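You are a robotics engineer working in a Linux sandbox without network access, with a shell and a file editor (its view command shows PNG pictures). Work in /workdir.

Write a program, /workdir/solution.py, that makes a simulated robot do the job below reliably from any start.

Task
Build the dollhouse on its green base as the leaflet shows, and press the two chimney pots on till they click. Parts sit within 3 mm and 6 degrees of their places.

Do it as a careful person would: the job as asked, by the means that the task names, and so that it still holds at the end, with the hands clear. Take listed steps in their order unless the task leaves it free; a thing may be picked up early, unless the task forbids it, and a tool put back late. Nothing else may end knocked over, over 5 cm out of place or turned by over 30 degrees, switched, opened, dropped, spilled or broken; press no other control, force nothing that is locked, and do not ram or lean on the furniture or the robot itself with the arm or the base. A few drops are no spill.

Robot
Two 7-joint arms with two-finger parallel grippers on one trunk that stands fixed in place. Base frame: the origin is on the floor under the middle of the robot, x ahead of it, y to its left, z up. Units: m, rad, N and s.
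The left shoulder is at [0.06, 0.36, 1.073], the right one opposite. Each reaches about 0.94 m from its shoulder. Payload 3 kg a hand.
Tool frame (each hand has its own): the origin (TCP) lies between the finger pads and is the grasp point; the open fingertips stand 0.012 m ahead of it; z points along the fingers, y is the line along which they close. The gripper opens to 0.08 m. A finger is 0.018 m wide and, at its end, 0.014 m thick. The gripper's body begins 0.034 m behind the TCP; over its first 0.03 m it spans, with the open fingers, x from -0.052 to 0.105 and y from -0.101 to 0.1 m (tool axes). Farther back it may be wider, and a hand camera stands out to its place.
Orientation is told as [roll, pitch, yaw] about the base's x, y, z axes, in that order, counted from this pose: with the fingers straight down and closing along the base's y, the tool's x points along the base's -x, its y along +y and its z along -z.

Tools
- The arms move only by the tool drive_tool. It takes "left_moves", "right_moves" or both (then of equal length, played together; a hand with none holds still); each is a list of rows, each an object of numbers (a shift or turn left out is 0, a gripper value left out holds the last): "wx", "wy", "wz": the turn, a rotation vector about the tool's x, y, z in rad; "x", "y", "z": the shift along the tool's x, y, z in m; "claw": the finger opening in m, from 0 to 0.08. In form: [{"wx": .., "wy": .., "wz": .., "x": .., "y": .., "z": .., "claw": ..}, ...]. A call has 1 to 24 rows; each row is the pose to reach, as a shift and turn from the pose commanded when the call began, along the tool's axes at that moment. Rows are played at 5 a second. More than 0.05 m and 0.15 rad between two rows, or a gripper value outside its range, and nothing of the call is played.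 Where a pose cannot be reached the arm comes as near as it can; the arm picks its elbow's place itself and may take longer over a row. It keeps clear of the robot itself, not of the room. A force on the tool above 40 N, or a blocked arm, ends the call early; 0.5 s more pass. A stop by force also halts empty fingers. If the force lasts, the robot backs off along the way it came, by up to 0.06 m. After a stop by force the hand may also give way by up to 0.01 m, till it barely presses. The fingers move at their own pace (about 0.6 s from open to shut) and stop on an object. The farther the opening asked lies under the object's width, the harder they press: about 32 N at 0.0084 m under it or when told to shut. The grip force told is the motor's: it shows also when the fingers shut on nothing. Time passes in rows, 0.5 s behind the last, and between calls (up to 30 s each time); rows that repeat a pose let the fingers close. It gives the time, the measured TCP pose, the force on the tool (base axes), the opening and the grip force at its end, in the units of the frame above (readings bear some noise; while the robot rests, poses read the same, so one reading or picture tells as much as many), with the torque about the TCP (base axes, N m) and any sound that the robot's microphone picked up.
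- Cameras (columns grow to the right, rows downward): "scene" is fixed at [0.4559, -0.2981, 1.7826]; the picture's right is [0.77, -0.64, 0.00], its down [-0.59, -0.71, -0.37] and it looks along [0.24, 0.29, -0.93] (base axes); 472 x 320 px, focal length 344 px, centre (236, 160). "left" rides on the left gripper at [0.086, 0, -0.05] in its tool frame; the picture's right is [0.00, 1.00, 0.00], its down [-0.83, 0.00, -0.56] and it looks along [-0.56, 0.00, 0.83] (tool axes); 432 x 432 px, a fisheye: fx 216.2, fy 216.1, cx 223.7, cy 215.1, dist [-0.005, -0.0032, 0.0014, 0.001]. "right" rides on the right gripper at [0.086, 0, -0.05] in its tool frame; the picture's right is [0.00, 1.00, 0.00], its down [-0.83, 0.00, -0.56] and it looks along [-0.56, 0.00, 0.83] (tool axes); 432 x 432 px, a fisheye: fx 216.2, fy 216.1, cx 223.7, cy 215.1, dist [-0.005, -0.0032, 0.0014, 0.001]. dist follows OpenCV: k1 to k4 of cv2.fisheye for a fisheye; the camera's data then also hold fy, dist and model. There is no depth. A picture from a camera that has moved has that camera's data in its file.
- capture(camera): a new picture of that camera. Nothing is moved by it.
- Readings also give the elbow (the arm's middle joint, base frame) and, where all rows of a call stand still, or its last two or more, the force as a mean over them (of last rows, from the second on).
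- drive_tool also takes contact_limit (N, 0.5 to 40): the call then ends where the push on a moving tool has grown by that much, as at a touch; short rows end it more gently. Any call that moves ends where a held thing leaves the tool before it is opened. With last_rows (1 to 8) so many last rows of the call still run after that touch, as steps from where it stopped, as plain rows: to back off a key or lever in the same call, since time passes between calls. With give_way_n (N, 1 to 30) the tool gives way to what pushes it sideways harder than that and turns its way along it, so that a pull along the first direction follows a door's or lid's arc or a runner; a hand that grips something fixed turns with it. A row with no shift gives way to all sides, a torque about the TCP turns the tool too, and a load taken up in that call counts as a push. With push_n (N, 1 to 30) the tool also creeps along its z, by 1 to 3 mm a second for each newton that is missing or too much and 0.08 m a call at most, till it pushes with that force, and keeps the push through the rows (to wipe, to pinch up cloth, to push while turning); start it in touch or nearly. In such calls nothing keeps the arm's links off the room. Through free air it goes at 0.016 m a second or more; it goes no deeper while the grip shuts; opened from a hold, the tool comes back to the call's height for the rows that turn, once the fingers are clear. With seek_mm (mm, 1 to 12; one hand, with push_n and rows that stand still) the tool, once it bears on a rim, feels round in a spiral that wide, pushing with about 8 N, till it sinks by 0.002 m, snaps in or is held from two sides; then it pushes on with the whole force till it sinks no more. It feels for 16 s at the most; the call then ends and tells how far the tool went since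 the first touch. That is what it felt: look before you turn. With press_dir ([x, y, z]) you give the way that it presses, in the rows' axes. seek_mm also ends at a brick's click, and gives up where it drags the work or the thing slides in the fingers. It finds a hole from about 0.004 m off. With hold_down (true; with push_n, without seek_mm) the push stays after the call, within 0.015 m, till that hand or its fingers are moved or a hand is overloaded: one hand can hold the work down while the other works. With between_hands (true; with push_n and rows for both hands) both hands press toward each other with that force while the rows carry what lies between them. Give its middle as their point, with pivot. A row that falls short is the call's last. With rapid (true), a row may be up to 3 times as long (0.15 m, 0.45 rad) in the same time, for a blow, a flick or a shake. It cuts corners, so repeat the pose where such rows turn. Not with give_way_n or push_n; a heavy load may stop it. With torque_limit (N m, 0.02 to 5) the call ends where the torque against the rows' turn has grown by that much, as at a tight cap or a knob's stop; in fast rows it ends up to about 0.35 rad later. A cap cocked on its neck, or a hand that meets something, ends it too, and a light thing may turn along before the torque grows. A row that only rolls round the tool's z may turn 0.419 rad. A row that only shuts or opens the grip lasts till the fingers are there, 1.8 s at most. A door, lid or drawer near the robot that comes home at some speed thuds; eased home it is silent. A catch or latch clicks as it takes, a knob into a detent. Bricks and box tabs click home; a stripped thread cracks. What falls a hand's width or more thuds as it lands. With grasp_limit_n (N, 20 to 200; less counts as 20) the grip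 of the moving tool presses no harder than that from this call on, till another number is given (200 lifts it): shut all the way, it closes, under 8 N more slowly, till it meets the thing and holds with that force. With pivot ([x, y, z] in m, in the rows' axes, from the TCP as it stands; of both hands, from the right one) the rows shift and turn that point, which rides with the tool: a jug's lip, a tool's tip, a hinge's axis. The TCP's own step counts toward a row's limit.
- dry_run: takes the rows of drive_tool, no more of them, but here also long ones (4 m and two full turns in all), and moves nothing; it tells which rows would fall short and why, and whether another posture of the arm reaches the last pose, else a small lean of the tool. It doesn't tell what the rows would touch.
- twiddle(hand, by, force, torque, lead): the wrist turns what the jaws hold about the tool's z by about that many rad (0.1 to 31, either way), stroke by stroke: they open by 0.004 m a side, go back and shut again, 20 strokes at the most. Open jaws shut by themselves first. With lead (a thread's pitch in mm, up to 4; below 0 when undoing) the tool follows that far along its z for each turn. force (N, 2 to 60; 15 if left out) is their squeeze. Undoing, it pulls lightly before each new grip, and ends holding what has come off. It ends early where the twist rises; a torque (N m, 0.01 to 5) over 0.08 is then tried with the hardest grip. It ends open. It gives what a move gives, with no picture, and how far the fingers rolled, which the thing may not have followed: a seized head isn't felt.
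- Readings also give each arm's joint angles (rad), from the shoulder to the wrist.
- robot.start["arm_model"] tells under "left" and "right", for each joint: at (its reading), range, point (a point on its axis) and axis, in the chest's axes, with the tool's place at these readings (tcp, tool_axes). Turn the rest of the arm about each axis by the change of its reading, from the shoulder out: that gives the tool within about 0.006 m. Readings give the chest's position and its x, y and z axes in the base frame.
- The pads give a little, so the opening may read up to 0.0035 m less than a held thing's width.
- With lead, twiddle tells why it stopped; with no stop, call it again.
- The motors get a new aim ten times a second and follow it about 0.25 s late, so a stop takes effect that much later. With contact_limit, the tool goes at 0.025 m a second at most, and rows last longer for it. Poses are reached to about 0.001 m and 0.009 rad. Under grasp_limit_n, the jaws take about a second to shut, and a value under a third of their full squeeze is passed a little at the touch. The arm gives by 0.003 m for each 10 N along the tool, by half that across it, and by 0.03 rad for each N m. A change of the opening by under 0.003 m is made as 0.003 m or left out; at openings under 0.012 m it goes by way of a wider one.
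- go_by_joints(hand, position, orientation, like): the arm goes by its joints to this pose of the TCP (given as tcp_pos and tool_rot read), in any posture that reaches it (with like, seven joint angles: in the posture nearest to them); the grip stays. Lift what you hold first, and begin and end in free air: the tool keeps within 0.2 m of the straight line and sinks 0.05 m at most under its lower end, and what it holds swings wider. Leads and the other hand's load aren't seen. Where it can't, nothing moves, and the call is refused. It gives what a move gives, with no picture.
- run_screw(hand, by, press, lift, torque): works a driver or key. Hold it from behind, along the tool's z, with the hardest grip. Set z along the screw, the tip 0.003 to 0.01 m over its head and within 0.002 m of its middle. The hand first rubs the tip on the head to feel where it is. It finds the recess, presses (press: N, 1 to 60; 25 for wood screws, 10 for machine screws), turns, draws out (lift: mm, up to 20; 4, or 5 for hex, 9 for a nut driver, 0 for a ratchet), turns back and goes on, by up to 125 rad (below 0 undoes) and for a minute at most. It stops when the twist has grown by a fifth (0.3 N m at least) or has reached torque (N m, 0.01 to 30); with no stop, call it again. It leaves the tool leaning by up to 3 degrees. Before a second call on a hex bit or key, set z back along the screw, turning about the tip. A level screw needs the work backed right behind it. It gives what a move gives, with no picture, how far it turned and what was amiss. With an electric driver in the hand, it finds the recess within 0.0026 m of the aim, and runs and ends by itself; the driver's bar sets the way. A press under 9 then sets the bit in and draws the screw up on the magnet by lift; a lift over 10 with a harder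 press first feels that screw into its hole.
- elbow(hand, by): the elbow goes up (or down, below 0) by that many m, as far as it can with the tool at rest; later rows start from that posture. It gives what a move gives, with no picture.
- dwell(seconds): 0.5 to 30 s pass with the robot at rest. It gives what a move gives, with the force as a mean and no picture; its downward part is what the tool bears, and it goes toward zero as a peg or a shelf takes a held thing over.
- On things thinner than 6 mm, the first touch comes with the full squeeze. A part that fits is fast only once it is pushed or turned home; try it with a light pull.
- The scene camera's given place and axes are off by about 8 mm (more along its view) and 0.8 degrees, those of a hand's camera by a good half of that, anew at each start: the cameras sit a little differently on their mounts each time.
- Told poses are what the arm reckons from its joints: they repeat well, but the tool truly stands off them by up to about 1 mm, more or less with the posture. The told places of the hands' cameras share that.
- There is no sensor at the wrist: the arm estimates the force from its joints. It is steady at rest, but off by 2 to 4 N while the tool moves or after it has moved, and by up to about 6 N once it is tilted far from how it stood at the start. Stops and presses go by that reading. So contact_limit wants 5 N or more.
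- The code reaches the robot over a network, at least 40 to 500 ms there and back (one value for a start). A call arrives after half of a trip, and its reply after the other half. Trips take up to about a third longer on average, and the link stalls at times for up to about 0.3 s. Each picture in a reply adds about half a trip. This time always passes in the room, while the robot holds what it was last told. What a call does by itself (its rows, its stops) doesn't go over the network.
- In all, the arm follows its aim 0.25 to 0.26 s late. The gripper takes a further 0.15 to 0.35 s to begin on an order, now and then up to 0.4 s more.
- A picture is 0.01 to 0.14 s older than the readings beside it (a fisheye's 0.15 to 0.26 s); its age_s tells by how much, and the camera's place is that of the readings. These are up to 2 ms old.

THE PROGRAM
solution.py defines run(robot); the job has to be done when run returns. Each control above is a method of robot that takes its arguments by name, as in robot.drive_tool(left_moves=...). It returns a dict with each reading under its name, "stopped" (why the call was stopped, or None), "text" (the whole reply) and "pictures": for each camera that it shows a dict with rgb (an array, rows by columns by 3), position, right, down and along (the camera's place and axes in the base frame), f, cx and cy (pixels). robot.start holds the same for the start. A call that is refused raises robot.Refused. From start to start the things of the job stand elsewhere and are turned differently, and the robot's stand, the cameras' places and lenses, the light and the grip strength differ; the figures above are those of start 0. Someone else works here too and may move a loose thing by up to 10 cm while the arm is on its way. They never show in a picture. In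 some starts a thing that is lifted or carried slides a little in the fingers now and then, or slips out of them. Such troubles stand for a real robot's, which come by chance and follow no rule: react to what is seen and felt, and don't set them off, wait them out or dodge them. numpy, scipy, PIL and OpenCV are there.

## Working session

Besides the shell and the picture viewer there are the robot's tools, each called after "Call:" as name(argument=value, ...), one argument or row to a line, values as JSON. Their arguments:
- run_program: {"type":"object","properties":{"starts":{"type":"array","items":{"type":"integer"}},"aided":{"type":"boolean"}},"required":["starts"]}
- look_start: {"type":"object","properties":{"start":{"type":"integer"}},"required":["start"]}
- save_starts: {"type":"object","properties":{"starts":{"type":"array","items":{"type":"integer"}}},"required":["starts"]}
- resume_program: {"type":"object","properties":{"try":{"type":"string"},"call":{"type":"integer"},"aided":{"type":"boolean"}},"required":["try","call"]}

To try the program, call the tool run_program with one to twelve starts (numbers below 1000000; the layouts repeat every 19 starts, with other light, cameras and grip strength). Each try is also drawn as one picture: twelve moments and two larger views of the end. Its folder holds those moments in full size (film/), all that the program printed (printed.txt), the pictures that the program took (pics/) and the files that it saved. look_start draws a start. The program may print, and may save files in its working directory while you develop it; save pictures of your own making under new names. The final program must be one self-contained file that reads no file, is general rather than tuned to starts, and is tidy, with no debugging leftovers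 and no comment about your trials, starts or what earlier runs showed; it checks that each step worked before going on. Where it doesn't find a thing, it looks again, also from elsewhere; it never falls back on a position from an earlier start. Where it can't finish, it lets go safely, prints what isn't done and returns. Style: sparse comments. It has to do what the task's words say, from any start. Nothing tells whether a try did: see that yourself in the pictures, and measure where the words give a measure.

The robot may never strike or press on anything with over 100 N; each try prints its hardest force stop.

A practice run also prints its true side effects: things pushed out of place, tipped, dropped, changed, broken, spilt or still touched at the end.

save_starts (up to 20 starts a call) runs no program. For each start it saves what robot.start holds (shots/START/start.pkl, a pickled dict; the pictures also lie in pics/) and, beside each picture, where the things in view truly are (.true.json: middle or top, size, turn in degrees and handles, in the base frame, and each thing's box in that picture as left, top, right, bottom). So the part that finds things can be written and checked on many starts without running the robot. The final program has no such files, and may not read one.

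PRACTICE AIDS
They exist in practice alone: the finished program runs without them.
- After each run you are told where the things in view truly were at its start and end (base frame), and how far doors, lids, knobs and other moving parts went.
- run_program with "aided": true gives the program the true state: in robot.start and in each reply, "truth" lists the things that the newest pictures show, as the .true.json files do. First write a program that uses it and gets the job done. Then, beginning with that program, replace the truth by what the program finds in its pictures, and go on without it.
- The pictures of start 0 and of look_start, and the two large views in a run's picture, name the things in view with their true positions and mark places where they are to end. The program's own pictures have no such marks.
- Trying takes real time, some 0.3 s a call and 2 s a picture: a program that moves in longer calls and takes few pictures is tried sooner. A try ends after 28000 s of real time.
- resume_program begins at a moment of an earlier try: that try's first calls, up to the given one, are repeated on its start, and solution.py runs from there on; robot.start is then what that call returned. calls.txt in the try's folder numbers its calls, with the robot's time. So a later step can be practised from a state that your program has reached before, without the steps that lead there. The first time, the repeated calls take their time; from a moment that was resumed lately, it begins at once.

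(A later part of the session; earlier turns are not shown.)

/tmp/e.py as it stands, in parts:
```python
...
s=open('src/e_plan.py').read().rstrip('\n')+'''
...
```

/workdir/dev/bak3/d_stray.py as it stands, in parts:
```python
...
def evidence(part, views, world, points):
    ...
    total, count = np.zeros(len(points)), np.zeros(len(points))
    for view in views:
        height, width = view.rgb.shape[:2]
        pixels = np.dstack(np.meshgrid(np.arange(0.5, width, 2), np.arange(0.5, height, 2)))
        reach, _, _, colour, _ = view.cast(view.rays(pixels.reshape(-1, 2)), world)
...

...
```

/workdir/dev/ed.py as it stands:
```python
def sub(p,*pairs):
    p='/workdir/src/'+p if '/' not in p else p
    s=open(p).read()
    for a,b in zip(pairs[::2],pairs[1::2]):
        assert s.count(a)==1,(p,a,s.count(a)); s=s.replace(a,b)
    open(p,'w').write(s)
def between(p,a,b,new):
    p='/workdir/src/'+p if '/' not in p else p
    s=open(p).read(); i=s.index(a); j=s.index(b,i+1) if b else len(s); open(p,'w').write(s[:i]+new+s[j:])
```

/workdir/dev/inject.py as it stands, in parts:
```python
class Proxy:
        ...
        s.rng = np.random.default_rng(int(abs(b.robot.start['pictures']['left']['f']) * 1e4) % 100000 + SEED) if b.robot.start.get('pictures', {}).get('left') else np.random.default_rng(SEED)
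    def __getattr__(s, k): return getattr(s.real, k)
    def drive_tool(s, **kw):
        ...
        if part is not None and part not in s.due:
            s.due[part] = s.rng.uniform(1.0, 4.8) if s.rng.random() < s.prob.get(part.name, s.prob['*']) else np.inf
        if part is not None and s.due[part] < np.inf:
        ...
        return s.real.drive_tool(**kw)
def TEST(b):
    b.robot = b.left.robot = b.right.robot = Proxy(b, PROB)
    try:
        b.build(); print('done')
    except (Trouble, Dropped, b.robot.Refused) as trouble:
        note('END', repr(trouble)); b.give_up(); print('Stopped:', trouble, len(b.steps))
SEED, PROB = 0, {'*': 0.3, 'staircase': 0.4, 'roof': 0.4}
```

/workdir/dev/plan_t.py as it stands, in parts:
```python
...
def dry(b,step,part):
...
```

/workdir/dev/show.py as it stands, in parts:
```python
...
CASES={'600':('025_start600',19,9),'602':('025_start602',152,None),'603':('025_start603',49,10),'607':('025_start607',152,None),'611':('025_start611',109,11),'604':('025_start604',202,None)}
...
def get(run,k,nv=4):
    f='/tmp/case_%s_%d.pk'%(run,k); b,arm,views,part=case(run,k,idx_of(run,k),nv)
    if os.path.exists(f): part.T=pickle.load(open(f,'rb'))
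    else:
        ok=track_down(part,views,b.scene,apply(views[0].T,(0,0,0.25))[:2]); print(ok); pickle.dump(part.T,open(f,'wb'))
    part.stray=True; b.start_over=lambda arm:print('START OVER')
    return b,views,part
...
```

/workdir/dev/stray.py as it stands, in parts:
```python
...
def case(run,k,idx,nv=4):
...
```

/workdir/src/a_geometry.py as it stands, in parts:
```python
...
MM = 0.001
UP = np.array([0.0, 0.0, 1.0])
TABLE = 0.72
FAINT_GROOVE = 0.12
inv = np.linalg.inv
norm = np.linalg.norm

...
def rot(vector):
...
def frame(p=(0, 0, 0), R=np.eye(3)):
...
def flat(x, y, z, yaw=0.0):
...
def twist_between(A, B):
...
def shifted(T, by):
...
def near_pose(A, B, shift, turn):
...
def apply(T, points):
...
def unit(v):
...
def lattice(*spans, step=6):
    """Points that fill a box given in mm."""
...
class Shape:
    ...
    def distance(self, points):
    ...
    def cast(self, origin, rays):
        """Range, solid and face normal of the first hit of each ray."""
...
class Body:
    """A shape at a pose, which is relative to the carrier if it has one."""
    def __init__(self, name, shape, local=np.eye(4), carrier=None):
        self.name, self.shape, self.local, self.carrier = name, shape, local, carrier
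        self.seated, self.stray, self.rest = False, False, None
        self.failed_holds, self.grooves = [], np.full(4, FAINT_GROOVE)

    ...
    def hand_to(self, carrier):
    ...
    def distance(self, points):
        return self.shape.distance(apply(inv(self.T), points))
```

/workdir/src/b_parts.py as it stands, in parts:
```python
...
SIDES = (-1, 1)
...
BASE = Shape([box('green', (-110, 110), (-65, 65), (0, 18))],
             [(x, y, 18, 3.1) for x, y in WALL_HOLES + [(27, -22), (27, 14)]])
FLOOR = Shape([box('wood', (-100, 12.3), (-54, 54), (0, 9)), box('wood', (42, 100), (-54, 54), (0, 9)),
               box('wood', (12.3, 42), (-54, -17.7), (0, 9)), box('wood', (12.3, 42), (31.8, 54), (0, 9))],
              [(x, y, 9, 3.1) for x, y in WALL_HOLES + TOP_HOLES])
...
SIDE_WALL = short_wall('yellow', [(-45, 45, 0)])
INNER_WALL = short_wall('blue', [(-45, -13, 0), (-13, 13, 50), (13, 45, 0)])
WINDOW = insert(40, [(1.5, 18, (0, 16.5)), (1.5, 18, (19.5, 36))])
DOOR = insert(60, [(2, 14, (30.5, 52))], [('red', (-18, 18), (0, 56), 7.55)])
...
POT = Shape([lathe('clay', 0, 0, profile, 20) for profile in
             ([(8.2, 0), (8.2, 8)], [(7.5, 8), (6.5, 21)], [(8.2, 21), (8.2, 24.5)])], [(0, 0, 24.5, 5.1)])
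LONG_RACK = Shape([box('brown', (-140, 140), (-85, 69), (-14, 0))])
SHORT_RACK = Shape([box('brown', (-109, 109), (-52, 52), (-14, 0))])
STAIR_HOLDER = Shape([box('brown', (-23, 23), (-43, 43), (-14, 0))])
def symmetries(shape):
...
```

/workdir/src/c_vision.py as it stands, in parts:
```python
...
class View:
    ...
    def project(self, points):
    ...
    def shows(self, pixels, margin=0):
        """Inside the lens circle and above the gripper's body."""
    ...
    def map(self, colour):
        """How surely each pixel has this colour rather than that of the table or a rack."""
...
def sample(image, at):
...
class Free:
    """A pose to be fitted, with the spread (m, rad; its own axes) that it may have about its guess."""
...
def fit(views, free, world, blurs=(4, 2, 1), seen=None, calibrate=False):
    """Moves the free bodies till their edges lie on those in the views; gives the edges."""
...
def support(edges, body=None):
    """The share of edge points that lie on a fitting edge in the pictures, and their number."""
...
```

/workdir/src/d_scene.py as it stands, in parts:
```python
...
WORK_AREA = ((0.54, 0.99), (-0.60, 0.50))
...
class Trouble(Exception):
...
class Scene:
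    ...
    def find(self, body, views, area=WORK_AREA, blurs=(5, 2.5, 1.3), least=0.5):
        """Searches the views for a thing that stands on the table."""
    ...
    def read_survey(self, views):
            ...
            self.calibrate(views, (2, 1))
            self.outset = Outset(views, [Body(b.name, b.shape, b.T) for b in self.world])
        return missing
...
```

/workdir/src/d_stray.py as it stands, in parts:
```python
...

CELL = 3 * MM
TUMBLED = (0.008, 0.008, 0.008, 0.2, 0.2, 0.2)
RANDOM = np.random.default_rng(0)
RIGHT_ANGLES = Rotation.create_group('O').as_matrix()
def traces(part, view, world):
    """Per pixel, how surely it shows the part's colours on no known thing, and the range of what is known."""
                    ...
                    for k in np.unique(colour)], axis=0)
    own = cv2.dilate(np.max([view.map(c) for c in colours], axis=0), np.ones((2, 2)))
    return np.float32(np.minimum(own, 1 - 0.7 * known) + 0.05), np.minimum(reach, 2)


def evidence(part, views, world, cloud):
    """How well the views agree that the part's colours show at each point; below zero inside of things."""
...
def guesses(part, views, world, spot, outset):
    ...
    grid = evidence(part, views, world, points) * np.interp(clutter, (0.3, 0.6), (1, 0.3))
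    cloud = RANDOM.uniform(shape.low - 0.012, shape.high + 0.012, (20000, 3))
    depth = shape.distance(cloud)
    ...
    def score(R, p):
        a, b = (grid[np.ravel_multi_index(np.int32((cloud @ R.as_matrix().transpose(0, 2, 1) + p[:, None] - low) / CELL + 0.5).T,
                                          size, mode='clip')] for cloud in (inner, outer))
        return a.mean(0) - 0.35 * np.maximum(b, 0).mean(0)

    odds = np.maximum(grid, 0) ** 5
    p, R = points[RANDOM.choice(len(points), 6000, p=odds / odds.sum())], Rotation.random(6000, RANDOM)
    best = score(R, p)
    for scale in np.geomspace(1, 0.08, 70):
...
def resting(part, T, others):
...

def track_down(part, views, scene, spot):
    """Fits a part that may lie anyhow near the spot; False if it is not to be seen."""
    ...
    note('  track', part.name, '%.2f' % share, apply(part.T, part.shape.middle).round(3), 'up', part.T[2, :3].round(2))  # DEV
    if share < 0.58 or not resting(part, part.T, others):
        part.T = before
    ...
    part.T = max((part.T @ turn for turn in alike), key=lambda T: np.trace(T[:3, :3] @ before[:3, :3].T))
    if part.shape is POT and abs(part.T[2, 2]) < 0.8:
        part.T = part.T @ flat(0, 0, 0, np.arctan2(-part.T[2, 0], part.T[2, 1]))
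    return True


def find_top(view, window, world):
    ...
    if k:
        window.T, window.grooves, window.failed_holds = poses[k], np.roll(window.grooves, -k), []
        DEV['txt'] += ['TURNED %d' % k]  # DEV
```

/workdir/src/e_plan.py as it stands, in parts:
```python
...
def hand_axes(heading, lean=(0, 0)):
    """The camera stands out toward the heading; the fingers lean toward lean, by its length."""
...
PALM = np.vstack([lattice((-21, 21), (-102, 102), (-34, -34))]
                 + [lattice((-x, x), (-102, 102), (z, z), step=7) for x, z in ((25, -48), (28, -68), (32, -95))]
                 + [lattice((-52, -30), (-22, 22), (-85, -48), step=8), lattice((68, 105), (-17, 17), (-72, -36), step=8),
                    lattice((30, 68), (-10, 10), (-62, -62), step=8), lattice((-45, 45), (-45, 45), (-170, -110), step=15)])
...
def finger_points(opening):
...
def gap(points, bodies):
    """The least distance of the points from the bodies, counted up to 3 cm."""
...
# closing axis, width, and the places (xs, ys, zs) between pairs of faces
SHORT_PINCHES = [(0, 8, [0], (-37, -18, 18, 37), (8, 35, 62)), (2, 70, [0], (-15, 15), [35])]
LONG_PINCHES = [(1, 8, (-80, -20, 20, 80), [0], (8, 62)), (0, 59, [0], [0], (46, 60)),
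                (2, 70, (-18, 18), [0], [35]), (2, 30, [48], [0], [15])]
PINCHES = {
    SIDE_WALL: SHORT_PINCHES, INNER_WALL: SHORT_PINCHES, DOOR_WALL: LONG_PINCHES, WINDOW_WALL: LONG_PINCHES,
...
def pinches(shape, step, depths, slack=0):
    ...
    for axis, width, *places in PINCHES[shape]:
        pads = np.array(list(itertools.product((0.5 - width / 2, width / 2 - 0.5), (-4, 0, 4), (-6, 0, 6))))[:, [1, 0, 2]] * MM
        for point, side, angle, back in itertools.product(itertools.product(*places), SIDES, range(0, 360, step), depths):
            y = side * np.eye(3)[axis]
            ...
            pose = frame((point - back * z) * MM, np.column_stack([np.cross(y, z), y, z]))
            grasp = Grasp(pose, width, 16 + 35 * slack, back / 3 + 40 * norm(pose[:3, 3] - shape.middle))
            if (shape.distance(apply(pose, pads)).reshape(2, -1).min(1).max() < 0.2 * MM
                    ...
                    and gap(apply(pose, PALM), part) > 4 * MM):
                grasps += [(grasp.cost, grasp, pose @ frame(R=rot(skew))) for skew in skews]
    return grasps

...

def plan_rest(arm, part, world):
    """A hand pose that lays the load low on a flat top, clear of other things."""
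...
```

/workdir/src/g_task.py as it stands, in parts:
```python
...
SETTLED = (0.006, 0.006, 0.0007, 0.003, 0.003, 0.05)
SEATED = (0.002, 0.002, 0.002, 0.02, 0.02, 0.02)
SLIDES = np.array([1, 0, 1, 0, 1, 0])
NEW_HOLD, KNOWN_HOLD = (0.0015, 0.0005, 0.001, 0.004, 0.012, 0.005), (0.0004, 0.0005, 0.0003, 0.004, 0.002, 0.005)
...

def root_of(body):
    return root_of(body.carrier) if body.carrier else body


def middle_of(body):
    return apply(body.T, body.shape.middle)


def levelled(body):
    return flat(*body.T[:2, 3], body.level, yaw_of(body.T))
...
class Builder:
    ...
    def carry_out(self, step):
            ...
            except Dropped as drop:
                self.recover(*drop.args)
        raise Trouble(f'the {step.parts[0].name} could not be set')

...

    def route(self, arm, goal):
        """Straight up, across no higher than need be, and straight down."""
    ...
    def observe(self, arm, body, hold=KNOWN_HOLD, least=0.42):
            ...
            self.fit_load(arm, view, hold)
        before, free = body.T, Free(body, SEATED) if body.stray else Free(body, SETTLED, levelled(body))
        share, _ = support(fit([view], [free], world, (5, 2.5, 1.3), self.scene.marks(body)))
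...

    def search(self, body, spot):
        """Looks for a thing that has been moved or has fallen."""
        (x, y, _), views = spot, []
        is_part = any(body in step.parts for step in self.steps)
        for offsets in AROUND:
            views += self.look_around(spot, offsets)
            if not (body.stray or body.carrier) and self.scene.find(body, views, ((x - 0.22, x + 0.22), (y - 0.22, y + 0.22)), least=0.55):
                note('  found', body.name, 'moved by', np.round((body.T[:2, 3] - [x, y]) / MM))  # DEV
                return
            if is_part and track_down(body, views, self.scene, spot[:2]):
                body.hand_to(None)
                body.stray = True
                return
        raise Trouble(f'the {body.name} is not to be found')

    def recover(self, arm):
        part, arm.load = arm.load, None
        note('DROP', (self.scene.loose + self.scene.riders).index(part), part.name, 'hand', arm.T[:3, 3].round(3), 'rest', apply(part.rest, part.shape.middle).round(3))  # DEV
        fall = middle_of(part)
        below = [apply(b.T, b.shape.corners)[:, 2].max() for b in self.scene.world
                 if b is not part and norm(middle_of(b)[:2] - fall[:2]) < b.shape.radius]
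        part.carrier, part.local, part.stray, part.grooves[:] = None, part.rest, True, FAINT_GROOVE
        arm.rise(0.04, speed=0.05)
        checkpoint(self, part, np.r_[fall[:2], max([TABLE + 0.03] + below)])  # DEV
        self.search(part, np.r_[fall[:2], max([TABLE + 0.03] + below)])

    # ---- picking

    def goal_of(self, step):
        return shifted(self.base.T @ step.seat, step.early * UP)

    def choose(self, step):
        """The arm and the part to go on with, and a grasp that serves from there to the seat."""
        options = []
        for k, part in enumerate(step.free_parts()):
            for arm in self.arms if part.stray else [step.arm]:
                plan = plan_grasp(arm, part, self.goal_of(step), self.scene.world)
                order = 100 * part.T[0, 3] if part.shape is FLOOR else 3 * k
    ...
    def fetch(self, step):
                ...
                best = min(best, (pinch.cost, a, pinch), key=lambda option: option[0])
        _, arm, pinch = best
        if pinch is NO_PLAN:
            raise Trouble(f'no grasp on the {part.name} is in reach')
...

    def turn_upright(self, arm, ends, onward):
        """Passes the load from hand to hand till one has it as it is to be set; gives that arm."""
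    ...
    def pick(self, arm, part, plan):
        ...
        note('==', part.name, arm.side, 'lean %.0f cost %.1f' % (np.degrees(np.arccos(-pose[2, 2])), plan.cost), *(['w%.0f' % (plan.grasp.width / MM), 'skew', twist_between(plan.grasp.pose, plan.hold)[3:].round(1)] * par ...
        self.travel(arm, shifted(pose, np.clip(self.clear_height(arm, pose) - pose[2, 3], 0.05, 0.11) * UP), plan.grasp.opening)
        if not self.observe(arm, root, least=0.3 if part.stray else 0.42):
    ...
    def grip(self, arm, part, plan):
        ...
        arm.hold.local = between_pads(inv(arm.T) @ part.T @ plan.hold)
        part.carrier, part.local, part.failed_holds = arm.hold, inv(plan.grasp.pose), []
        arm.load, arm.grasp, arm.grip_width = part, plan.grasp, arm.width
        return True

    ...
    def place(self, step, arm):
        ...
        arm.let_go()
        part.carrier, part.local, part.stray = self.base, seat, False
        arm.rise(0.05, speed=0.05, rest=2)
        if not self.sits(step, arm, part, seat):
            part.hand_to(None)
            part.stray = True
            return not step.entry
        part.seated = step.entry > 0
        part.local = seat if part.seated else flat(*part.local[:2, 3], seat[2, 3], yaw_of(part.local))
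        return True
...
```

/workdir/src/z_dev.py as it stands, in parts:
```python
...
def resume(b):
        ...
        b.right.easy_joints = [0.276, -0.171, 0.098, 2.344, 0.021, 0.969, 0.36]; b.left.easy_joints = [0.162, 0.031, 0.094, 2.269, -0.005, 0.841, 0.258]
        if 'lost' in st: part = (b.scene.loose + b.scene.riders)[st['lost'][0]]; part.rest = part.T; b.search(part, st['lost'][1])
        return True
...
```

View /workdir/v/b.png

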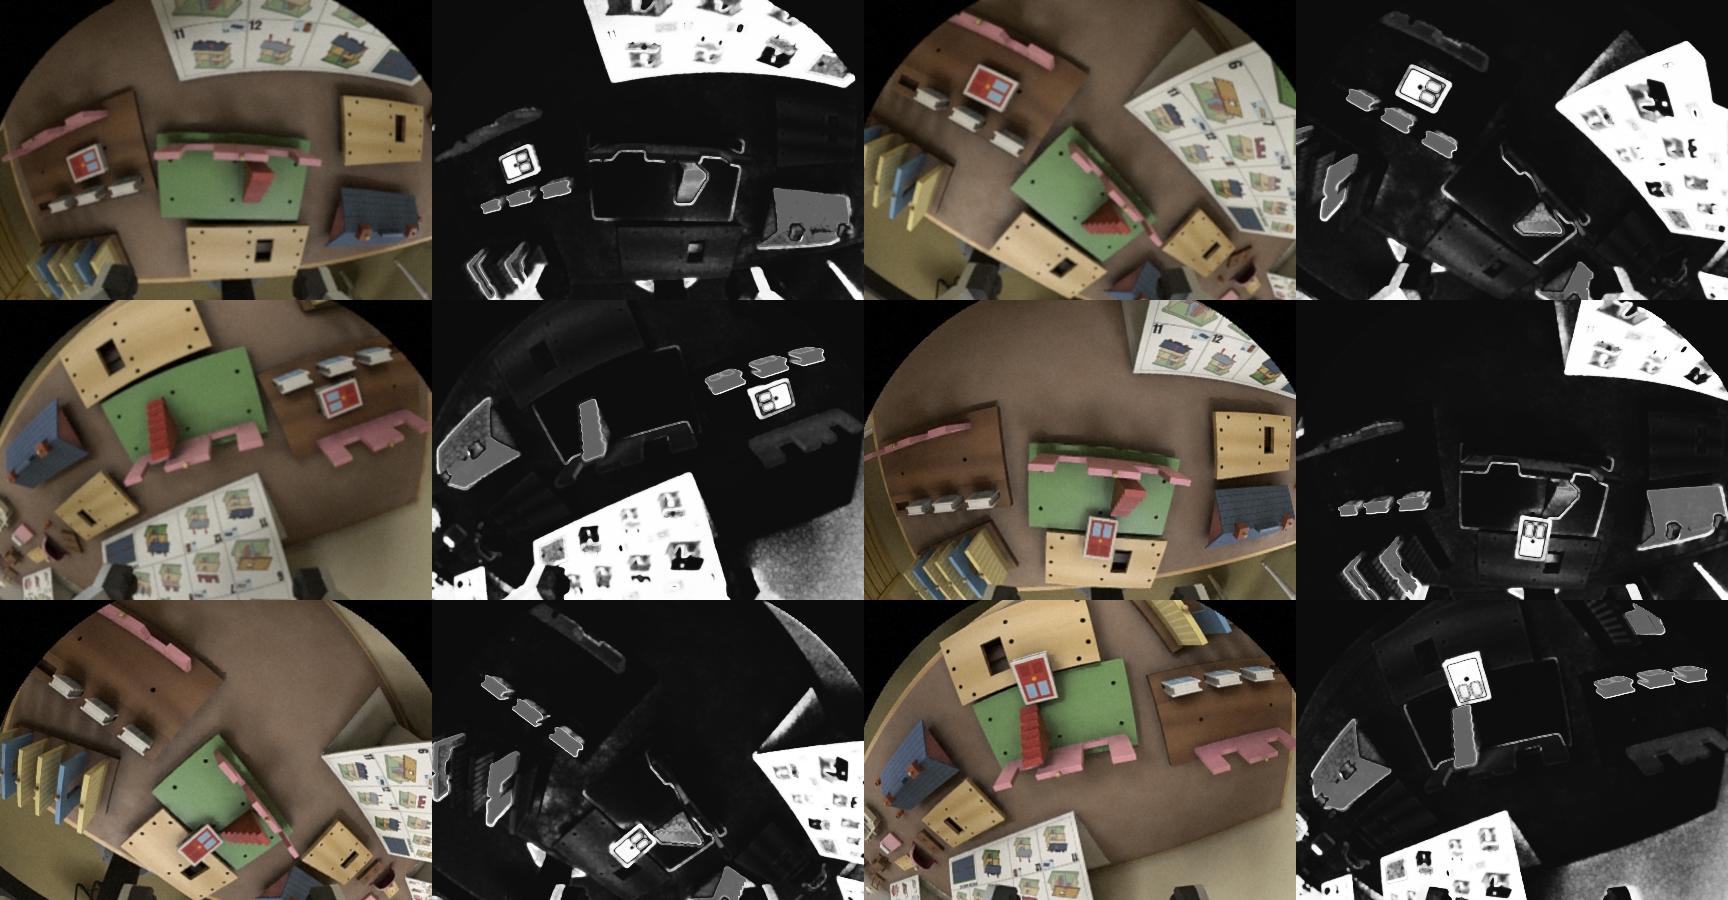

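```bash
cd /workdir && python - <<'E'
import sys; sys.path.insert(0,'dev')
from ed import *
between('src/d_stray.py','def evidence(','    cloud = RANDOM.uniform(shape.low - 0.012','''def evidence(part, views, world, low):
    """How well the views agree that the part's colours show in each cell of a grid; below zero inside of things."""
    images, grid = [traces(part, view, world) for view in views], np.zeros(GRID, np.float32)
    for x in range(1, GRID[0] - 1):
        points = low + CELL * (np.indices((1, *GRID[1:])).reshape(3, -1).T + (x, 0, 0))
        total, count = 0.7 * np.log(0.15), 0.7
        for view, (sureness, reach) in zip(views, images):
            at = view.project(points)
            visible = view.shows(at) & (norm(points - view.T[:3, 3], axis=1) < sample(reach, at) + CELL)
            total, count = total + visible * np.log(sample(sureness, at)), count + visible
        taken = points[:, 2] < TABLE - 1.5 * MM
        for body in world:
            near = np.flatnonzero(norm(points - middle_of(body), axis=1) < body.shape.radius)
            taken[near] |= body.distance(points[near]) < -1.5 * MM
        grid[x, 1:-1, :-1] = np.where(taken, -0.3, np.exp(total / count)).reshape(GRID[1:])[1:-1, :-1]
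    return grid


def guesses(part, views, world, spot, outset):
    """Poses at which the part fills the most evidence that was not there at the outset, by many random climbs."""
    shape, low = part.shape, np.r_[spot - CELL * GRID[0] / 2, TABLE - 0.006]
    early = sorted(outset.views, key=lambda view: norm(view.T[:2, 3] - spot))[:7]
    clutter = cv2.dilate(evidence(part, early, outset.world, low), np.ones((5, 5)))
    grid = (evidence(part, views, world, low) * np.clip(1.7 - 2.3 * clutter, 0.3, 1)).ravel()
''')
sub('src/d_stray.py','''        a, b = (grid[np.ravel_multi_index(np.int32((cloud @ R.as_matrix().transpose(0, 2, 1) + p[:, None] - low) / CELL + 0.5).T,
                                          size, mode='clip')] for cloud in (inner, outer))
''','''        cells = (np.int32((cloud @ R.as_matrix().transpose(0, 2, 1) + p[:, None] - low) / CELL + 0.5) for cloud in (inner, outer))
        a, b = (grid[np.ravel_multi_index(cell.T, GRID, mode='clip')] for cell in cells)
''','''    odds = np.maximum(grid, 0) ** 5
    p, R = points[RANDOM.choice(len(points), 6000, p=odds / odds.sum())], Rotation.random(6000, RANDOM)
''','''    odds = np.maximum(grid, 0, dtype=float) ** 5
    cells = np.unravel_index(RANDOM.choice(len(grid), 6000, p=odds / odds.sum()), GRID)
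    p, R = low + CELL * np.column_stack(cells), Rotation.random(6000, RANDOM)
''','CELL = 3 * MM\n','CELL, GRID = 3 * MM, (150, 150, 90)\n',
'''    own = cv2.dilate(np.max([view.map(c) for c in colours], axis=0), np.ones((2, 2)))
''','''    own = cv2.dilate(np.max([view.map(c) for c in colours], axis=0), np.ones((2, 2)))
    view.maps.clear()
''',
"    if share < 0.58 or not resting(part, part.T, others):","    stayed = any(near_pose(part.T @ turn, before, 5 * MM, 0.1) for turn in turns)\n    if share < (0.5 if stayed else 0.58) or not resting(part, part.T, others):")
sub('src/d_scene.py','''            self.outset = Outset''','''            for view in views:
                view.maps.clear()
            self.outset = Outset''')
sub('src/g_task.py','''def root_of(body):
    return root_of(body.carrier) if body.carrier else body


def middle_of(body):
    return apply(body.T, body.shape.middle)


''','')
sub('src/a_geometry.py','''        return self.shape.distance(apply(inv(self.T), points))
''','''        return self.shape.distance(apply(inv(self.T), points))


def root_of(body):
    return root_of(body.carrier) if body.carrier else body


def middle_of(body):
    return apply(body.T, body.shape.middle)
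''','self.failed_holds, self.grooves = [], np.full(4, FAINT_GROOVE)','self.failed_holds, self.drags, self.grooves = [], 0, np.full(4, FAINT_GROOVE)')

sub('src/e_plan.py','''def plan_rest(''','''def free_ways(arms, part, world):
    """Shifts along which a part can slide, the ones after which it is easiest to take first."""
    others, points, ways = [b for b in world if b is not part], apply(part.T, part.shape.points), []
    touching = min(gap(points, others), 0) - 1.5 * MM
    for turn, length in itertools.product(np.arange(12) * np.pi / 6, (0.02, 0.04)):
        slopes = (length * np.array([np.cos(turn), np.sin(turn), climb]) for climb in (0, 0.15, 0.35))
        way = next((w for w in slopes if all(gap(points + k * w, others) > touching for k in (0.25, 0.5, 0.75, 1))), None)
        if way is not None and all(low + 0.06 < v < high - 0.06 or abs(v - (low + high) / 2) < abs(v - step - (low + high) / 2)
                                   for v, step, (low, high) in zip(middle_of(part) + way, way, WORK_AREA)):
            moved = Body('', part.shape, shifted(part.T, way))
            arm = min(arms, key=lambda a: norm(middle_of(moved) - a.shoulder))
            ease = plan_pinch(arm, moved, others + [moved], 0, lambda grasp: 0).cost
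            ways.append((min(ease, 40) + 150 * norm(moved.T[:2, 3] - part.rest[:2, 3]) + 200 * way[2], way))
    return [way for _, way in sorted(ways, key=lambda w: w[0])]


def plan_drag(arm, part, way, world):
    """A pose for the shut fingers on top of a part, from which they can draw it along."""
    middle, fingers = middle_of(part), finger_points(0)
    rays = unit(middle + lattice((-90, 90), (-90, 90), (0, 0), step=5) * part.shape.radius / 0.09 - (middle + UP))
    reach, _, normal = part.shape.cast(apply(inv(part.T), middle + UP), rays @ part.T[:3, :3])
    level = np.isfinite(reach) & (normal @ part.T[2, :3] > 0.8)
    spots = RANDOM.permutation(middle + UP + rays[level] * reach[level, None])[:60]
    out, plans = unit(middle - arm.shoulder)[:2], []
    for heading, lean, side in itertools.product(arm.easy_heading + np.arange(-2.4, 2.5, 0.4), (0, 0.3, 0.6, 0.85), (0, -1, 1)):
        R = hand_axes(heading, lean * unit(out))
        points = fingers @ R.T
        tip = points[points[:, 2] < points[:, 2].min() + MM].mean(0) + side * 0.01 * R[:, 1] * (not lean)
        plans += [(100 * norm(np.cross(spot - middle, unit(way))) + 2 * lean + abs(side), None, frame(spot - tip, R)) for spot in spots]

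    def crowding(_, T):
        ends = T, shifted(T, way)
        cost = sum(strain(arm, end) for end in ends)
        if cost == np.inf or gap(np.vstack([apply(T, fingers), apply(T, PALM) - 5 * MM * UP]), [part]) < -1.5 * MM:
            return np.inf
        return cost + tightness(min(hand_gap(arm, end, 0, part, world) for end in ends))

    return cheapest(plans, crowding, 20)


def plan_rest(''')
sub('src/g_task.py','''        _, arm, pinch = best
''','''        cost, arm, pinch = best
        if cost > 50 + 25 * part.drags and self.drag(part):
            return None
''','''    def turn_upright(self''','''    def drag(self, part):
        """Draws a part clear with the fingertips on top of it; False if there is no way to."""
        world = self.scene.world
        for way, arm in itertools.product(free_ways(self.arms, part, world)[:6], self.arms):
            cost, _, pose = plan_drag(arm, part, way, world)
            if cost < 30:
                break
        else:
            return False
        note('  DRAG', arm.side, (way / MM).round(), 'cost %.1f lean %.0f' % (cost, np.degrees(np.arccos(-pose[2, 2]))), pose[:3, 3].round(3))  # DEV
        self.park(self.other(arm))
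        self.travel(arm, self.hover(arm, pose), 0)
        if arm.creep(shifted(pose, 3 * MM * UP)):
            arm.move(pose, shifted(pose, way), speed=0.015, push_n=6, press_dir=(-pose[2, :3]).tolist())
            note('  dragged', ((arm.T - pose)[:3, 3] / MM).round(), arm.force)  # DEV
        arm.rise(0.05, speed=0.05)
        part.failed_holds, part.drags = [], part.drags + 1
        self.search(part, middle_of(part))
        return True

    def turn_upright(self''',
'self.travel(arm, shifted(pose, np.clip(self.clear_height(arm, pose) - pose[2, 3], 0.05, 0.11) * UP), plan.grasp.opening)','self.travel(arm, self.hover(arm, pose), plan.grasp.opening)',
'''    def route(self''','''    def hover(self, arm, pose):
        return shifted(pose, np.clip(self.clear_height(arm, pose) - pose[2, 3], 0.05, 0.11) * UP)

    def route(self''')

between('src/g_task.py','    def search(self','    # ---- picking','''    def search(self, body, spot):
        """Looks for a thing that has been moved or has fallen: twice about the spot, then to its sides."""
        is_part, views = any(body in step.parts for step in self.steps), []
        sides = [np.array([np.mean(WORK_AREA[0]), np.clip(spot[1] + s * 0.24, -0.5, 0.4), TABLE + 0.05]) for s in SIDES]
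        for centre, offsets in [(spot, AROUND[0]), (spot, AROUND[1])] + [(side, AROUND[0]) for side in sides]:
            views = views * (centre is spot) + self.look_around(centre, offsets)
            area = [(v - 0.22, v + 0.22) for v in centre[:2]]
            if not (body.stray or body.carrier) and self.scene.find(body, views, area, least=0.55):
                note('  found', body.name, 'moved by', np.round((body.T[:2, 3] - spot[:2]) / MM))  # DEV
                return
            if is_part and track_down(body, views, self.scene, centre[:2]):
                body.hand_to(None)
                body.stray = True
                return
        raise Trouble(f'the {body.name} is not to be found')

    def recover(self, step, arm):
        """Finds a load that has slipped out; True if it has fallen into its seat and sits there."""
        part, arm.load = arm.load, None
        note('DROP', (self.scene.loose + self.scene.riders).index(part), part.name, 'hand', arm.T[:3, 3].round(3), 'rest', apply(part.rest, part.shape.middle).round(3))  # DEV
        fall, seat = middle_of(part), self.base.T @ step.seat
        below = [apply(b.T, b.shape.corners)[:, 2].max() for b in self.scene.world
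                 if b is not part and norm(middle_of(b)[:2] - fall[:2]) < b.shape.radius]
        likely = min(part.rest, seat, key=lambda T: norm(T[:2, 3] - fall[:2]))
        part.carrier, part.local, part.stray, part.grooves[:] = None, likely, True, FAINT_GROOVE
        arm.rise(0.04, speed=0.05)
        checkpoint(self, part, np.r_[fall[:2], max([TABLE + 0.03] + below)])  # DEV
        self.search(part, np.r_[fall[:2], max([TABLE + 0.03] + below)])
        return self.fell_home(step, arm, part)

    def fell_home(self, step, arm, part):
        offs = [twist_between(self.base.T @ step.seat, part.T @ spin) for spin in symmetries(part.shape)]
        in_line = any(norm(off[:2]) < 3 * MM and off[2] < step.entry - 3 * MM and norm(off[3:]) < 0.15 for off in offs)
        note('  IN LINE' * in_line)  # DEV
        return in_line and (part.shape is not POT or arm.clicked) and self.settle(step, arm, part, step.seat)

''')
sub('src/g_task.py','''                self.recover(*drop.args)
''','''                if self.recover(step, *drop.args):
                    return
''','''        part.carrier, part.local, part.stray = self.base, seat, False
        arm.rise(0.05, speed=0.05, rest=2)
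''','''        arm.rise(0.05, speed=0.05, rest=2)
        return self.settle(step, arm, part, seat)

    def settle(self, step, arm, part, seat):
        """Counts a part to the house once it is seen in its seat."""
        part.carrier, part.local, part.stray = self.base, seat, False
''','''        arm.load, arm.grasp, arm.grip_width = part, plan.grasp, arm.width
''','''        arm.load, arm.grasp, arm.grip_width, arm.clicked = part, plan.grasp, arm.width, False
''')
sub('src/z_dev.py',"part.rest = part.T; b.search(part, st['lost'][1])","part.rest = part.T; b.search(part, st['lost'][1]); a = b.steps[0].arm; a.grasp = grasps_for(part.shape)[5]; b.fell_home(b.steps[0], a, part) and b.steps.pop(0)")
sub('dev/show.py',"part.stray=True; b.start_over","part.stray=True; b.start_over") 
sub('dev/show.py',"    if os.path.exists(f): part.T","    part.rest=part.T\n    if os.path.exists(f): part.T")
E
cd dev && cat > dragt.py <<'E'
from show import *
for n in sys.argv[1:]:
    run,k,_=CASES[n]; b,views,part=get(run,k); W=b.scene.world; t=time.time()
    ways=free_ways(b.arms,part,W); print('==',n,part.name,middle_of(part).round(3),[tuple((w*1e3).round().astype(int).tolist()) for w in ways[:6]],'%.0fs'%(time.time()-t))
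    for way,arm in itertools.product(ways[:6],b.arms):
        c,_,T=plan_drag(arm,part,way,W)
        if c<30: print('  ',(way*1e3).round(),arm.side,'%.1f'%c,(T[:3,3]-middle_of(part))*1e3,T[:3,2],'%.0fs'%(time.time()-t)); break
    else: print('   none %.0fs'%(time.time()-t)); continue
    part.T=shifted(part.T,way); b.drag=lambda p:False; print('  ',dry(b,b.steps[0],part))
E
timeout 570 python dragt.py 600 602 603 607 611 604
```

```text
== 600 staircase [ 0.93 -0.51  0.73] [(-20, 35, 14), (-17, 10, 0), (-40, 0, 14), (-20, 0, 0), (-10, 17, 0), (-17, -10, 0)] 2s
   [-20.  35.  14.] right 4.2 [-16.4  20.3  28.5] [ 0.56 -0.09 -0.83] 3s
   right 14.6 w63 [-8.  0. -2.] skew 0.0 > 9.5 w26 [ 0. -8. 30.] 3s
== 602 window [0.97 0.32 0.73] [(-10, 17, 0)] 2s
   none 4s
== 603 door wall [0.8  0.03 0.74] [(20, 0, 0), (40, 0, 0), (17, -10, 0)] 3s
   [20.  0.  0.] left 21.5 [38.23 59.54 18.06] [ 0.27 -0.12 -0.96] 12s
   FAIL no grasp on the door wall is in reach 10s
== 607 side wall [0.66 0.13 0.72] [(-20, 35, 0), (20, 35, 0), (-35, 20, 0), (0, 20, 0), (-10, 17, 0), (10, 17, 0)] 4s
   [-20.  35.   0.] left 0.4 [-12.74  28.65  14.56] [ 0.  0. -1.] 4s
   FAIL no grasp on the side wall is in reach 10s
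== 611 window wall [0.93 0.3  0.73] [(-20, 0, 7), (-17, -10, 3), (-17, 10, 3), (-20, -35, 6), (-40, 0, 14), (-35, -20, 14)] 2s
   [-20.   0.   7.] left 3.4 [-19.23  -2.29  27.21] [ 0.56 -0.04 -0.83] 3s
   left 33.8 w59 [ 0. -4. 42.] skew 0.0 > 10.3 w8 [-87.   0.  62.] > 2.7 w59 [-0. -2. 60.] 3s
== 604 side wall [0.64 0.36 0.77] [(-20, 0, 0), (17, 10, 0), (-17, -10, 0), (10, 17, 0), (20, -35, 0), (0, -40, 0)] 10s
   [-20.   0.   0.] right 16.2 [-18.9  -28.2   50.48] [ 0.35  0.44 -0.83] 11s
   left 3.5 w8 [ 0.  8. 61.] skew 3.1 0s
```

```bash
cd /workdir && python - <<'E'
import sys; sys.path.insert(0,'dev')
from ed import *
sub('src/e_plan.py','''SHORT_PINCHES = [(0, 8, [0], (-37, -18, 18, 37), (8, 35, 62)), (2, 70, [0], (-15, 15), [35])]
LONG_PINCHES = [(1, 8, (-80, -20, 20, 80), [0], (8, 62)), (0, 59, [0], [0], (46, 60)),
                (2, 70, (-18, 18), [0], [35]), (2, 30, [48], [0], [15])]
''','''SHORT_PINCHES = [(0, 8, [0], (-37, -18, 18, 37), (8, 35, 62)), (2, 70, [0], (-15, 15), [35]),
                 (1, 32, [0], (-29, 29), (10, 36)), (1, 5.4, (-4, 0, 4), [0], (74, 80))]
LONG_PINCHES = [(1, 8, (-80, -20, 20, 80), [0], (8, 62)), (0, 59, [0], [0], (46, 60)), (2, 70, (-18, 18), [0], [35]),
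                (2, 30, (-48, 48), [0], [15]), (2, 10, [-48], [0], [5]), (0, 28.5, (-80.75, 80.75), [0], (42, 60))]
''','''        pads = np.array(list(itertools.product((0.5 - width / 2, width / 2 - 0.5), (-4, 0, 4), (-6, 0, 6))))[:, [1, 0, 2]] * MM
''','''        by_peg = width < 6
        face = lattice((-7, 7), (0, 0), (-6, 10), step=2) if by_peg else lattice((-4, 4), (0, 0), (-6, 6))
        pads = np.vstack([face + (0, side * (width / 2 - 0.5) * MM, 0) for side in SIDES])
''','back / 3 + 40 * norm(pose[:3, 3] - shape.middle))','back / 3 + 40 * norm(pose[:3, 3] - shape.middle) + 20 * by_peg)',
'for skew in skews]\n    return grasps','for skew in skews if not (slack and by_peg)]\n    return grasps',
'''        way = next((w for w in slopes if all(gap(points + k * w, others) > touching for k in (0.25, 0.5, 0.75, 1))), None)
''','''        way = next((w for w in slopes if all(gap(points + k * w, others) > touching for k in (0.25, 0.5, 0.75, 1))), None)
''','for climb in (0, 0.15, 0.35))','for climb in (0, tilt))',
'''    touching = min(gap''','''    tilt = np.tan(np.arccos(min(abs(part.T[2, :3]).max(), 1)))
    touching = min(gap''')
E
cd dev && cat > pl.py <<'E'
from show import *
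for n in sys.argv[1:]:
    run,k,_=CASES[n]; b,views,part=get(run,k); b.drag=lambda p:print('   would drag')
    print(n,part.name,dry(b,b.steps[0],part),len(pinches(part.shape,15,(0,5,9,13,17),0)))
E
timeout 570 python pl.py 600 603 607 611 604
```

```text
600 staircase right 19.4 w63 [-9.  0. -6.] skew 0.0 > 10.5 w26 [ 0. -8. 30.] 4s 970
603 door wall left 38.1 w28 [-81.   9.  42.] skew 0.0 > 3.9 w8 [-20.   0.   8.] > 1.6 w59 [ 0.  2. 60.] 6s 1638
   would drag
607 side wall FAIL no grasp on the side wall is in reach 15s 1326
   would drag
611 window wall FAIL no grasp on the window wall is in reach 12s 1590
604 side wall left 35.7 w8 [ 0. 18. 62.] skew 0.3 > 13.6 w8 [  0. -18.   8.] > 0.3 w8 [ 0. -8. 61.] 5s 1326
```

```bash
cd /workdir/dev && cat > dbg.py <<'E'
from show import *
run,k,_=CASES['607']; b,views,part=get(run,k); W=b.scene.world
P=[p for p in pinches(part.shape,15,(0,5,9,13,17),0) if p[1].width<0.006]; print(len(P), part.T, b.base.T)
for c,g,h in P:
    T=part.T@h
    if T[2,2]<-0.45:
        print('%.1f'%c,(h[:3,3]*1e3).round(),h[:3,2].round(2),[(round(strain(a,T),1),min((round(hand_gap(a,T,g.opening,None,[x])*1e3,1),x.name) for x in W)) for a in b.arms])
E
timeout 500 python dbg.py | head -40
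```

```text
92 [[-0.05  0.14 -0.99  0.7 ]
 [ 0.03  0.99  0.14  0.13]
 [ 1.   -0.02 -0.06  0.73]
 [ 0.    0.    0.    1.  ]] [[ 0.    1.    0.    0.79]
 [-1.    0.   -0.    0.01]
 [-0.   -0.    1.    0.72]
 [ 0.    0.    0.    1.  ]]
21.8 [-4.  0. 80.] [-1.  0.  0.] [(0.0, (np.float64(-15.9), 'base')), (0.0, (np.float64(-15.9), 'base'))]
23.5 [ 1.  0. 80.] [-1.  0.  0.] [(0.0, (np.float64(-10.9), 'base')), (0.0, (np.float64(-10.9), 'base'))]
24.8 [ 5.  0. 80.] [-1.  0.  0.] [(0.0, (np.float64(-6.9), 'base')), (0.0, (np.float64(-6.9), 'base'))]
26.2 [ 9.  0. 80.] [-1.  0.  0.] [(0.0, (np.float64(-2.9), 'base')), (0.0, (np.float64(-2.9), 'base'))]
21.8 [-4.  0. 80.] [-0.97  0.   -0.26] [(np.float64(1.9), (np.float64(-17.6), 'base')), (0.0, (np.float64(-17.6), 'base'))]
23.5 [ 1.  0. 81.] [-0.97  0.   -0.26] [(np.float64(1.8), (np.float64(-12.8), 'base')), (0.0, (np.float64(-12.8), 'base'))]
26.3 [ 9.  0. 83.] [-0.97  0.   -0.26] [(np.float64(1.8), (np.float64(-5.3), 'base')), (0.0, (np.float64(-5.3), 'base'))]
23.6 [ 0.  0. 82.] [-0.87  0.   -0.5 ] [(np.float64(3.9), (np.float64(-14.2), 'base')), (0.0, (np.float64(-14.2), 'base'))]
25.1 [ 2.  0. 86.] [-0.71  0.   -0.71] [(np.float64(6.0), (np.float64(-12.1), 'base')), (0.0, (np.float64(-12.1), 'base'))]
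25.1 [ 2.  0. 86.] [-0.71  0.   -0.71] [(np.float64(6.0), (np.float64(-51.6), 'base')), (inf, (np.float64(-51.6), 'base'))]
23.6 [ 0.  0. 82.] [-0.87  0.   -0.5 ] [(np.float64(3.9), (np.float64(-26.5), 'base')), (inf, (np.float64(-26.5), 'base'))]
21.8 [-4.  0. 80.] [-0.97  0.   -0.26] [(np.float64(1.9), (np.float64(-17.6), 'base')), (inf, (np.float64(-17.6), 'base'))]
23.5 [ 1.  0. 81.] [-0.97  0.   -0.26] [(np.float64(1.8), (np.float64(-12.8), 'base')), (inf, (np.float64(-12.8), 'base'))]
26.3 [ 9.  0. 83.] [-0.97  0.   -0.26] [(np.float64(1.8), (np.float64(-5.3), 'base')), (inf, (np.float64(-5.3), 'base'))]
21.8 [-4.  0. 80.] [-1.  0. -0.] [(0.0, (np.float64(-15.9), 'base')), (inf, (np.float64(-15.9), 'base'))]
23.5 [ 1.  0. 80.] [-1.  0. -0.] [(0.0, (np.float64(-10.9), 'base')), (inf, (np.float64(-10.9), 'base'))]
24.8 [ 5.  0. 80.] [-1.  0. -0.] [(0.0, (np.float64(-6.9), 'base')), (inf, (np.float64(-6.9), 'base'))]
26.2 [ 9.  0. 80.] [-1.  0. -0.] [(0.0, (np.float64(-2.9), 'base')), (inf, (np.float64(-2.9), 'base'))]
21.8 [ 0.  0. 80.] [-1.  0.  0.] [(0.0, (np.float64(-11.9), 'base')), (0.0, (np.float64(-11.9), 'base'))]
23.5 [ 5.  0. 80.] [-1.  0.  0.] [(0.0, (np.float64(-6.9), 'base')), (0.0, (np.float64(-6.9), 'base'))]
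24.9 [ 9.  0. 80.] [-1.  0.  0.] [(0.0, (np.float64(-2.9), 'base')), (0.0, (np.float64(-2.9), 'base'))]
21.8 [ 0.  0. 80.] [-1.  0. -0.] [(0.0, (np.float64(-11.9), 'base')), (inf, (np.float64(-11.9), 'base'))]
23.5 [ 5.  0. 80.] [-1.  0. -0.] [(0.0, (np.float64(-6.9), 'base')), (inf, (np.float64(-6.9), 'base'))]
24.9 [ 9.  0. 80.] [-1.  0. -0.] [(0.0, (np.float64(-2.9), 'base')), (inf, (np.float64(-2.9), 'base'))]
24.9 [ 9.  0. 82.] [-0.5   0.   -0.87] [(np.float64(7.1), (np.float64(-15.8), 'base')), (0.0, (np.float64(-15.8), 'base'))]
24.9 [ 8.  0. 82.] [-0.5   0.   -0.87] [(np.float64(7.1), (np.float64(-68.4), 'base')), (inf, (np.float64(-68.4), 'base'))]
21.8 [ 4.  0. 80.] [-0.97  0.    0.26] [(0.0, (np.float64(-9.0), 'base')), (np.float64(2.8), (np.float64(-9.0), 'base'))]
23.5 [ 9.  0. 79.] [-0.97  0.    0.26] [(0.0, (np.float64(-4.1), 'base')), (np.float64(2.8), (np.float64(-4.1), 'base'))]
21.8 [ 4.  0. 80.] [-1.  0.  0.] [(0.0, (np.float64(-7.9), 'base')), (0.0, (np.float64(-7.9), 'base'))]
23.5 [ 9.  0. 80.] [-1.  0.  0.] [(0.0, (np.float64(-2.9), 'base')), (0.0, (np.float64(-2.9), 'base'))]
21.8 [ 4.  0. 80.] [-1.  0. -0.] [(0.0, (np.float64(-7.9), 'base')), (inf, (np.float64(-7.9), 'base'))]
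23.5 [ 9.  0. 80.] [-1.  0. -0.] [(0.0, (np.float64(-2.9), 'base')), (inf, (np.float64(-2.9), 'base'))]
21.8 [ 4.  0. 80.] [-0.97  0.    0.26] [(0.0, (np.float64(-9.0), 'base')), (inf, (np.float64(-9.0), 'base'))]
```

```bash
cd /workdir && python - <<'E'
import sys; sys.path.insert(0,'dev')
from ed import *
sub('src/d_stray.py','''def track_down(''','''def lay_flat(part, views, others, share):
    """Sets a part that lies about flat on a top exactly flat on it, if the pictures agree."""
    tilted, middle = part.T, frame(middle_of(part))
    face = max(RIGHT_ANGLES[:, 2], key=lambda axis: axis @ tilted[2, :3])
    lean = np.cross(tilted[:3, :3] @ face, UP)
    T = middle @ frame(R=rot(lean)) @ inv(middle) @ tilted
    tops = [TABLE] + [apply(b.T, b.shape.high)[2] for b in others if b.shape in TOPS and not b.stray]
    rise = min(np.array(tops) - apply(T, part.shape.corners)[:, 2].min(), key=abs)
    if norm(lean) < 0.12 and abs(rise) < 3 * MM:
        part.T, upward = shifted(T, rise * UP), abs(face) > 0.5
        spread = np.r_[np.where(upward, 0.0002, 0.002), np.where(upward, 0.03, 0.002)]
        level = support(fit(views, [Free(part, spread)], others + [part], (2, 1.3, 1.2)))[0]
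        note('   flat %.2f %.2f' % (level, share), (rise / MM).round(1), lean.round(2))  # DEV
        part.T, part.spread = (part.T, spread) if level > share - 0.03 else (tilted, SEATED)


def track_down(''','''    if part.shape is POT and abs(part.T[2, 2]) < 0.8:
        part.T = part.T @ flat(0, 0, 0, np.arctan2(-part.T[2, 0], part.T[2, 1]))
''','''    if part.shape is POT and abs(part.T[2, 2]) < 0.8:
        part.T = part.T @ flat(0, 0, 0, np.arctan2(-part.T[2, 0], part.T[2, 1]))
    part.spread = SEATED
    lay_flat(part, views, others, share)
''','''RANDOM = np''','''TOPS = (BASE, FLOOR, LONG_RACK, SHORT_RACK, STAIR_HOLDER)
RANDOM = np''')
sub('src/g_task.py','''SEATED = (0.002, 0.002, 0.002, 0.02, 0.02, 0.02)
''','','Free(body, SEATED) if body.stray','Free(body, body.spread) if body.stray')
sub('src/a_geometry.py','''FAINT_GROOVE = 0.12
''','''FAINT_GROOVE = 0.12
SEATED = (0.002, 0.002, 0.002, 0.02, 0.02, 0.02)
''','self.seated, self.stray, self.rest = False, False, None','self.seated, self.stray, self.rest, self.spread = False, False, None, SEATED')
sub('src/g_task.py','''        part.carrier, part.local, part.failed_holds = arm.hold, inv(plan.grasp.pose), []
''','''        part.carrier, part.local, part.failed_holds, part.spread = arm.hold, inv(plan.grasp.pose), [], SEATED
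''')
sub('src/d_stray.py','''        window.T, window.grooves, window.failed_holds = poses[k], np.roll(window.grooves, -k), []
''','''        window.T, window.grooves, window.failed_holds, window.spread = poses[k], np.roll(window.grooves, -k), [], SEATED
''')
E
cd dev && rm /tmp/case_*; cat > flat_t.py <<'E'
from show import *
lib.DEV['quiet']=True
import glob
def N(*a):
    if 'flat' in a[0] or 'track' in a[0]: print(*a)
lib.note=N
for run in sys.argv[1:]:
    L=open('/workdir/runs/%s/log.txt'%run).read()
    for m in re.finditer(r' v(\d+) DROP (\d+) .* hand \[ ?(\S+) +(\S+)',L):
        k=int(m[1])+4
        b,arm,views,part=case(run,k,int(m[2])); print(run[-3:],k,end=' '); 
        track_down(part,views,b.scene,np.array([float(m[3]),float(m[4])]))
E
timeout 575 python flat_t.py 025_start607 025_start602 025_start604
```

```text
607 19   track staircase 0.76 [ 0.84 -0.46  0.76] up [-0.    0.01  1.  ]
607 30   track window 0.76 [0.79 0.17 0.74] up [-0.48  0.88  0.01]
607 55   track door wall 0.74 [0.83 0.01 0.78] up [-0.    0.18  0.98]
607 100   track floor 0.81 [0.67 0.04 0.74] up [-0.    0.01  1.  ]
   flat 0.81 0.81 -0.3 [-0.    0.01  0.  ]
607 114   track window wall 0.81 [0.86 0.28 0.74] up [ 0.   -1.   -0.02]
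   flat 0.81 0.81 0.2 [-0.01  0.02  0.  ]
607 136   track window 0.65 [0.68 0.17 0.74] up [-0.    0.01 -1.  ]
   flat 0.63 0.65 0.2 [-0.    0.01  0.  ]
607 152   track side wall 0.83 [0.66 0.13 0.72] up [ 1.   -0.02 -0.06]
   flat 0.83 0.83 0.4 [ 0.03  0.05 -0.  ]
602 19   track staircase 0.79 [ 0.88 -0.4   0.75] up [-0.95 -0.28 -0.12]
602 43   track window 0.69 [0.74 0.2  0.74] up [-0.01 -0.   -1.  ]
   flat 0.67 0.69 1.1 [-0.01 -0.    0.  ]
602 63   track door wall 0.77 [0.86 0.29 0.77] up [-0. -0.  1.]
602 69   track door wall 0.77 [0.87 0.2  0.74] up [ 0.02 -1.   -0.02]
   flat 0.77 0.77 -1.4 [ 0.02 -0.01  0.  ]
602 116   track floor 0.77 [0.62 0.09 0.74] up [0.04 0.01 1.  ]
   flat 0.75 0.77 -1.0 [ 0.04 -0.    0.  ]
602 128   track window wall 0.84 [0.86 0.3  0.74] up [-0.    1.   -0.02]
   flat 0.82 0.84 0.7 [-0.01  0.02  0.  ]
602 152   track window 0.78 [0.97 0.32 0.73] up [0.02 1.   0.03]
   flat 0.78 0.78 1.3 [-0.01 -0.04  0.  ]
604 19   track staircase 0.76 [ 0.86 -0.42  0.76] up [0.   0.01 1.  ]
604 33   track window 0.77 [0.8  0.21 0.75] up [ 0.89 -0.01  0.46]
604 47   track window 0.81 [0.83 0.21 0.74] up [-0.03 -1.    0.04]
   flat 0.80 0.81 -0.1 [-0.03 -0.04  0.  ]
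604 76   track door wall 0.71 [0.8  0.03 0.78] up [0.   0.1  0.99]
   flat 0.45 0.71 0.8 [-0.   0.1  0. ]
604 110   track inner wall 0.77 [0.63 0.27 0.74] up [0.97 0.23 0.07]
604 127   track floor 0.82 [0.7  0.07 0.78] up [0.12 0.85 0.51]
604 144   track window wall 0.79 [0.92 0.32 0.77] up [0. 0. 1.]
604 161   track window 0.80 [0.8  0.3  0.75] up [-0.01 -0.01  1.  ]
604 202   track side wall 0.61 [0.64 0.36 0.77] up [0.33 0.   0.95]
```

```bash
cd /workdir/dev && timeout 400 python pl.py 607 603; cd .. && python - <<'E'
import sys; sys.path.insert(0,'dev')
from ed import *
between('dev/inject.py',"        s.rng = ","    def __getattr__","        s.rng = np.random.default_rng(SEED + sum(int(p['rgb'].sum()) for p in b.robot.start.get('pictures', {}).values()))\n")
sub('dev/inject.py','s.rng.uniform(1.0, 4.8)','s.rng.uniform(0.9, 5.5)')
between('dev/inject.py','def TEST(b):',None,'''def TEST(b):
    b.robot = b.left.robot = b.right.robot = Proxy(b, PROB)
    for k in range(3):
        try:
            b.build(); print('done'); return
        except (Trouble, Dropped, b.robot.Refused) as trouble:
            note('END', repr(trouble)); b.give_up(); print('Stopped:', trouble, len(b.steps))
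            step = b.steps.pop(0); b.survey = lambda: None; globals()['RESUME'] = None
            if step.parts[0].shape not in (SIDE_WALL, INNER_WALL, POT, WINDOW, DOOR) or not b.steps: return
            for p in step.parts: p.seated |= p.stray
SEED, PROB = 0, {'*': 0.0, 'side wall': 0.6, 'inner wall': 0.6, 'roof': 0.7, 'chimney pot': 0.7, 'door': 0.3}
''')
E
python build.py dev/inject.py
```

```text
True
607 side wall left 40.7 w70 [ 9. 15. 35.] skew 0.3 > 2.6 w8 [  0. -37.  35.] > 1.1 w8 [ 0. -8. 61.] 17s 1326
True
603 door wall left 38.5 w28 [-81.   9.  42.] skew 0.0 > 3.9 w8 [-20.   0.   8.] > 1.6 w59 [ 0.  2. 60.] 9s 1638
1992 lines
```

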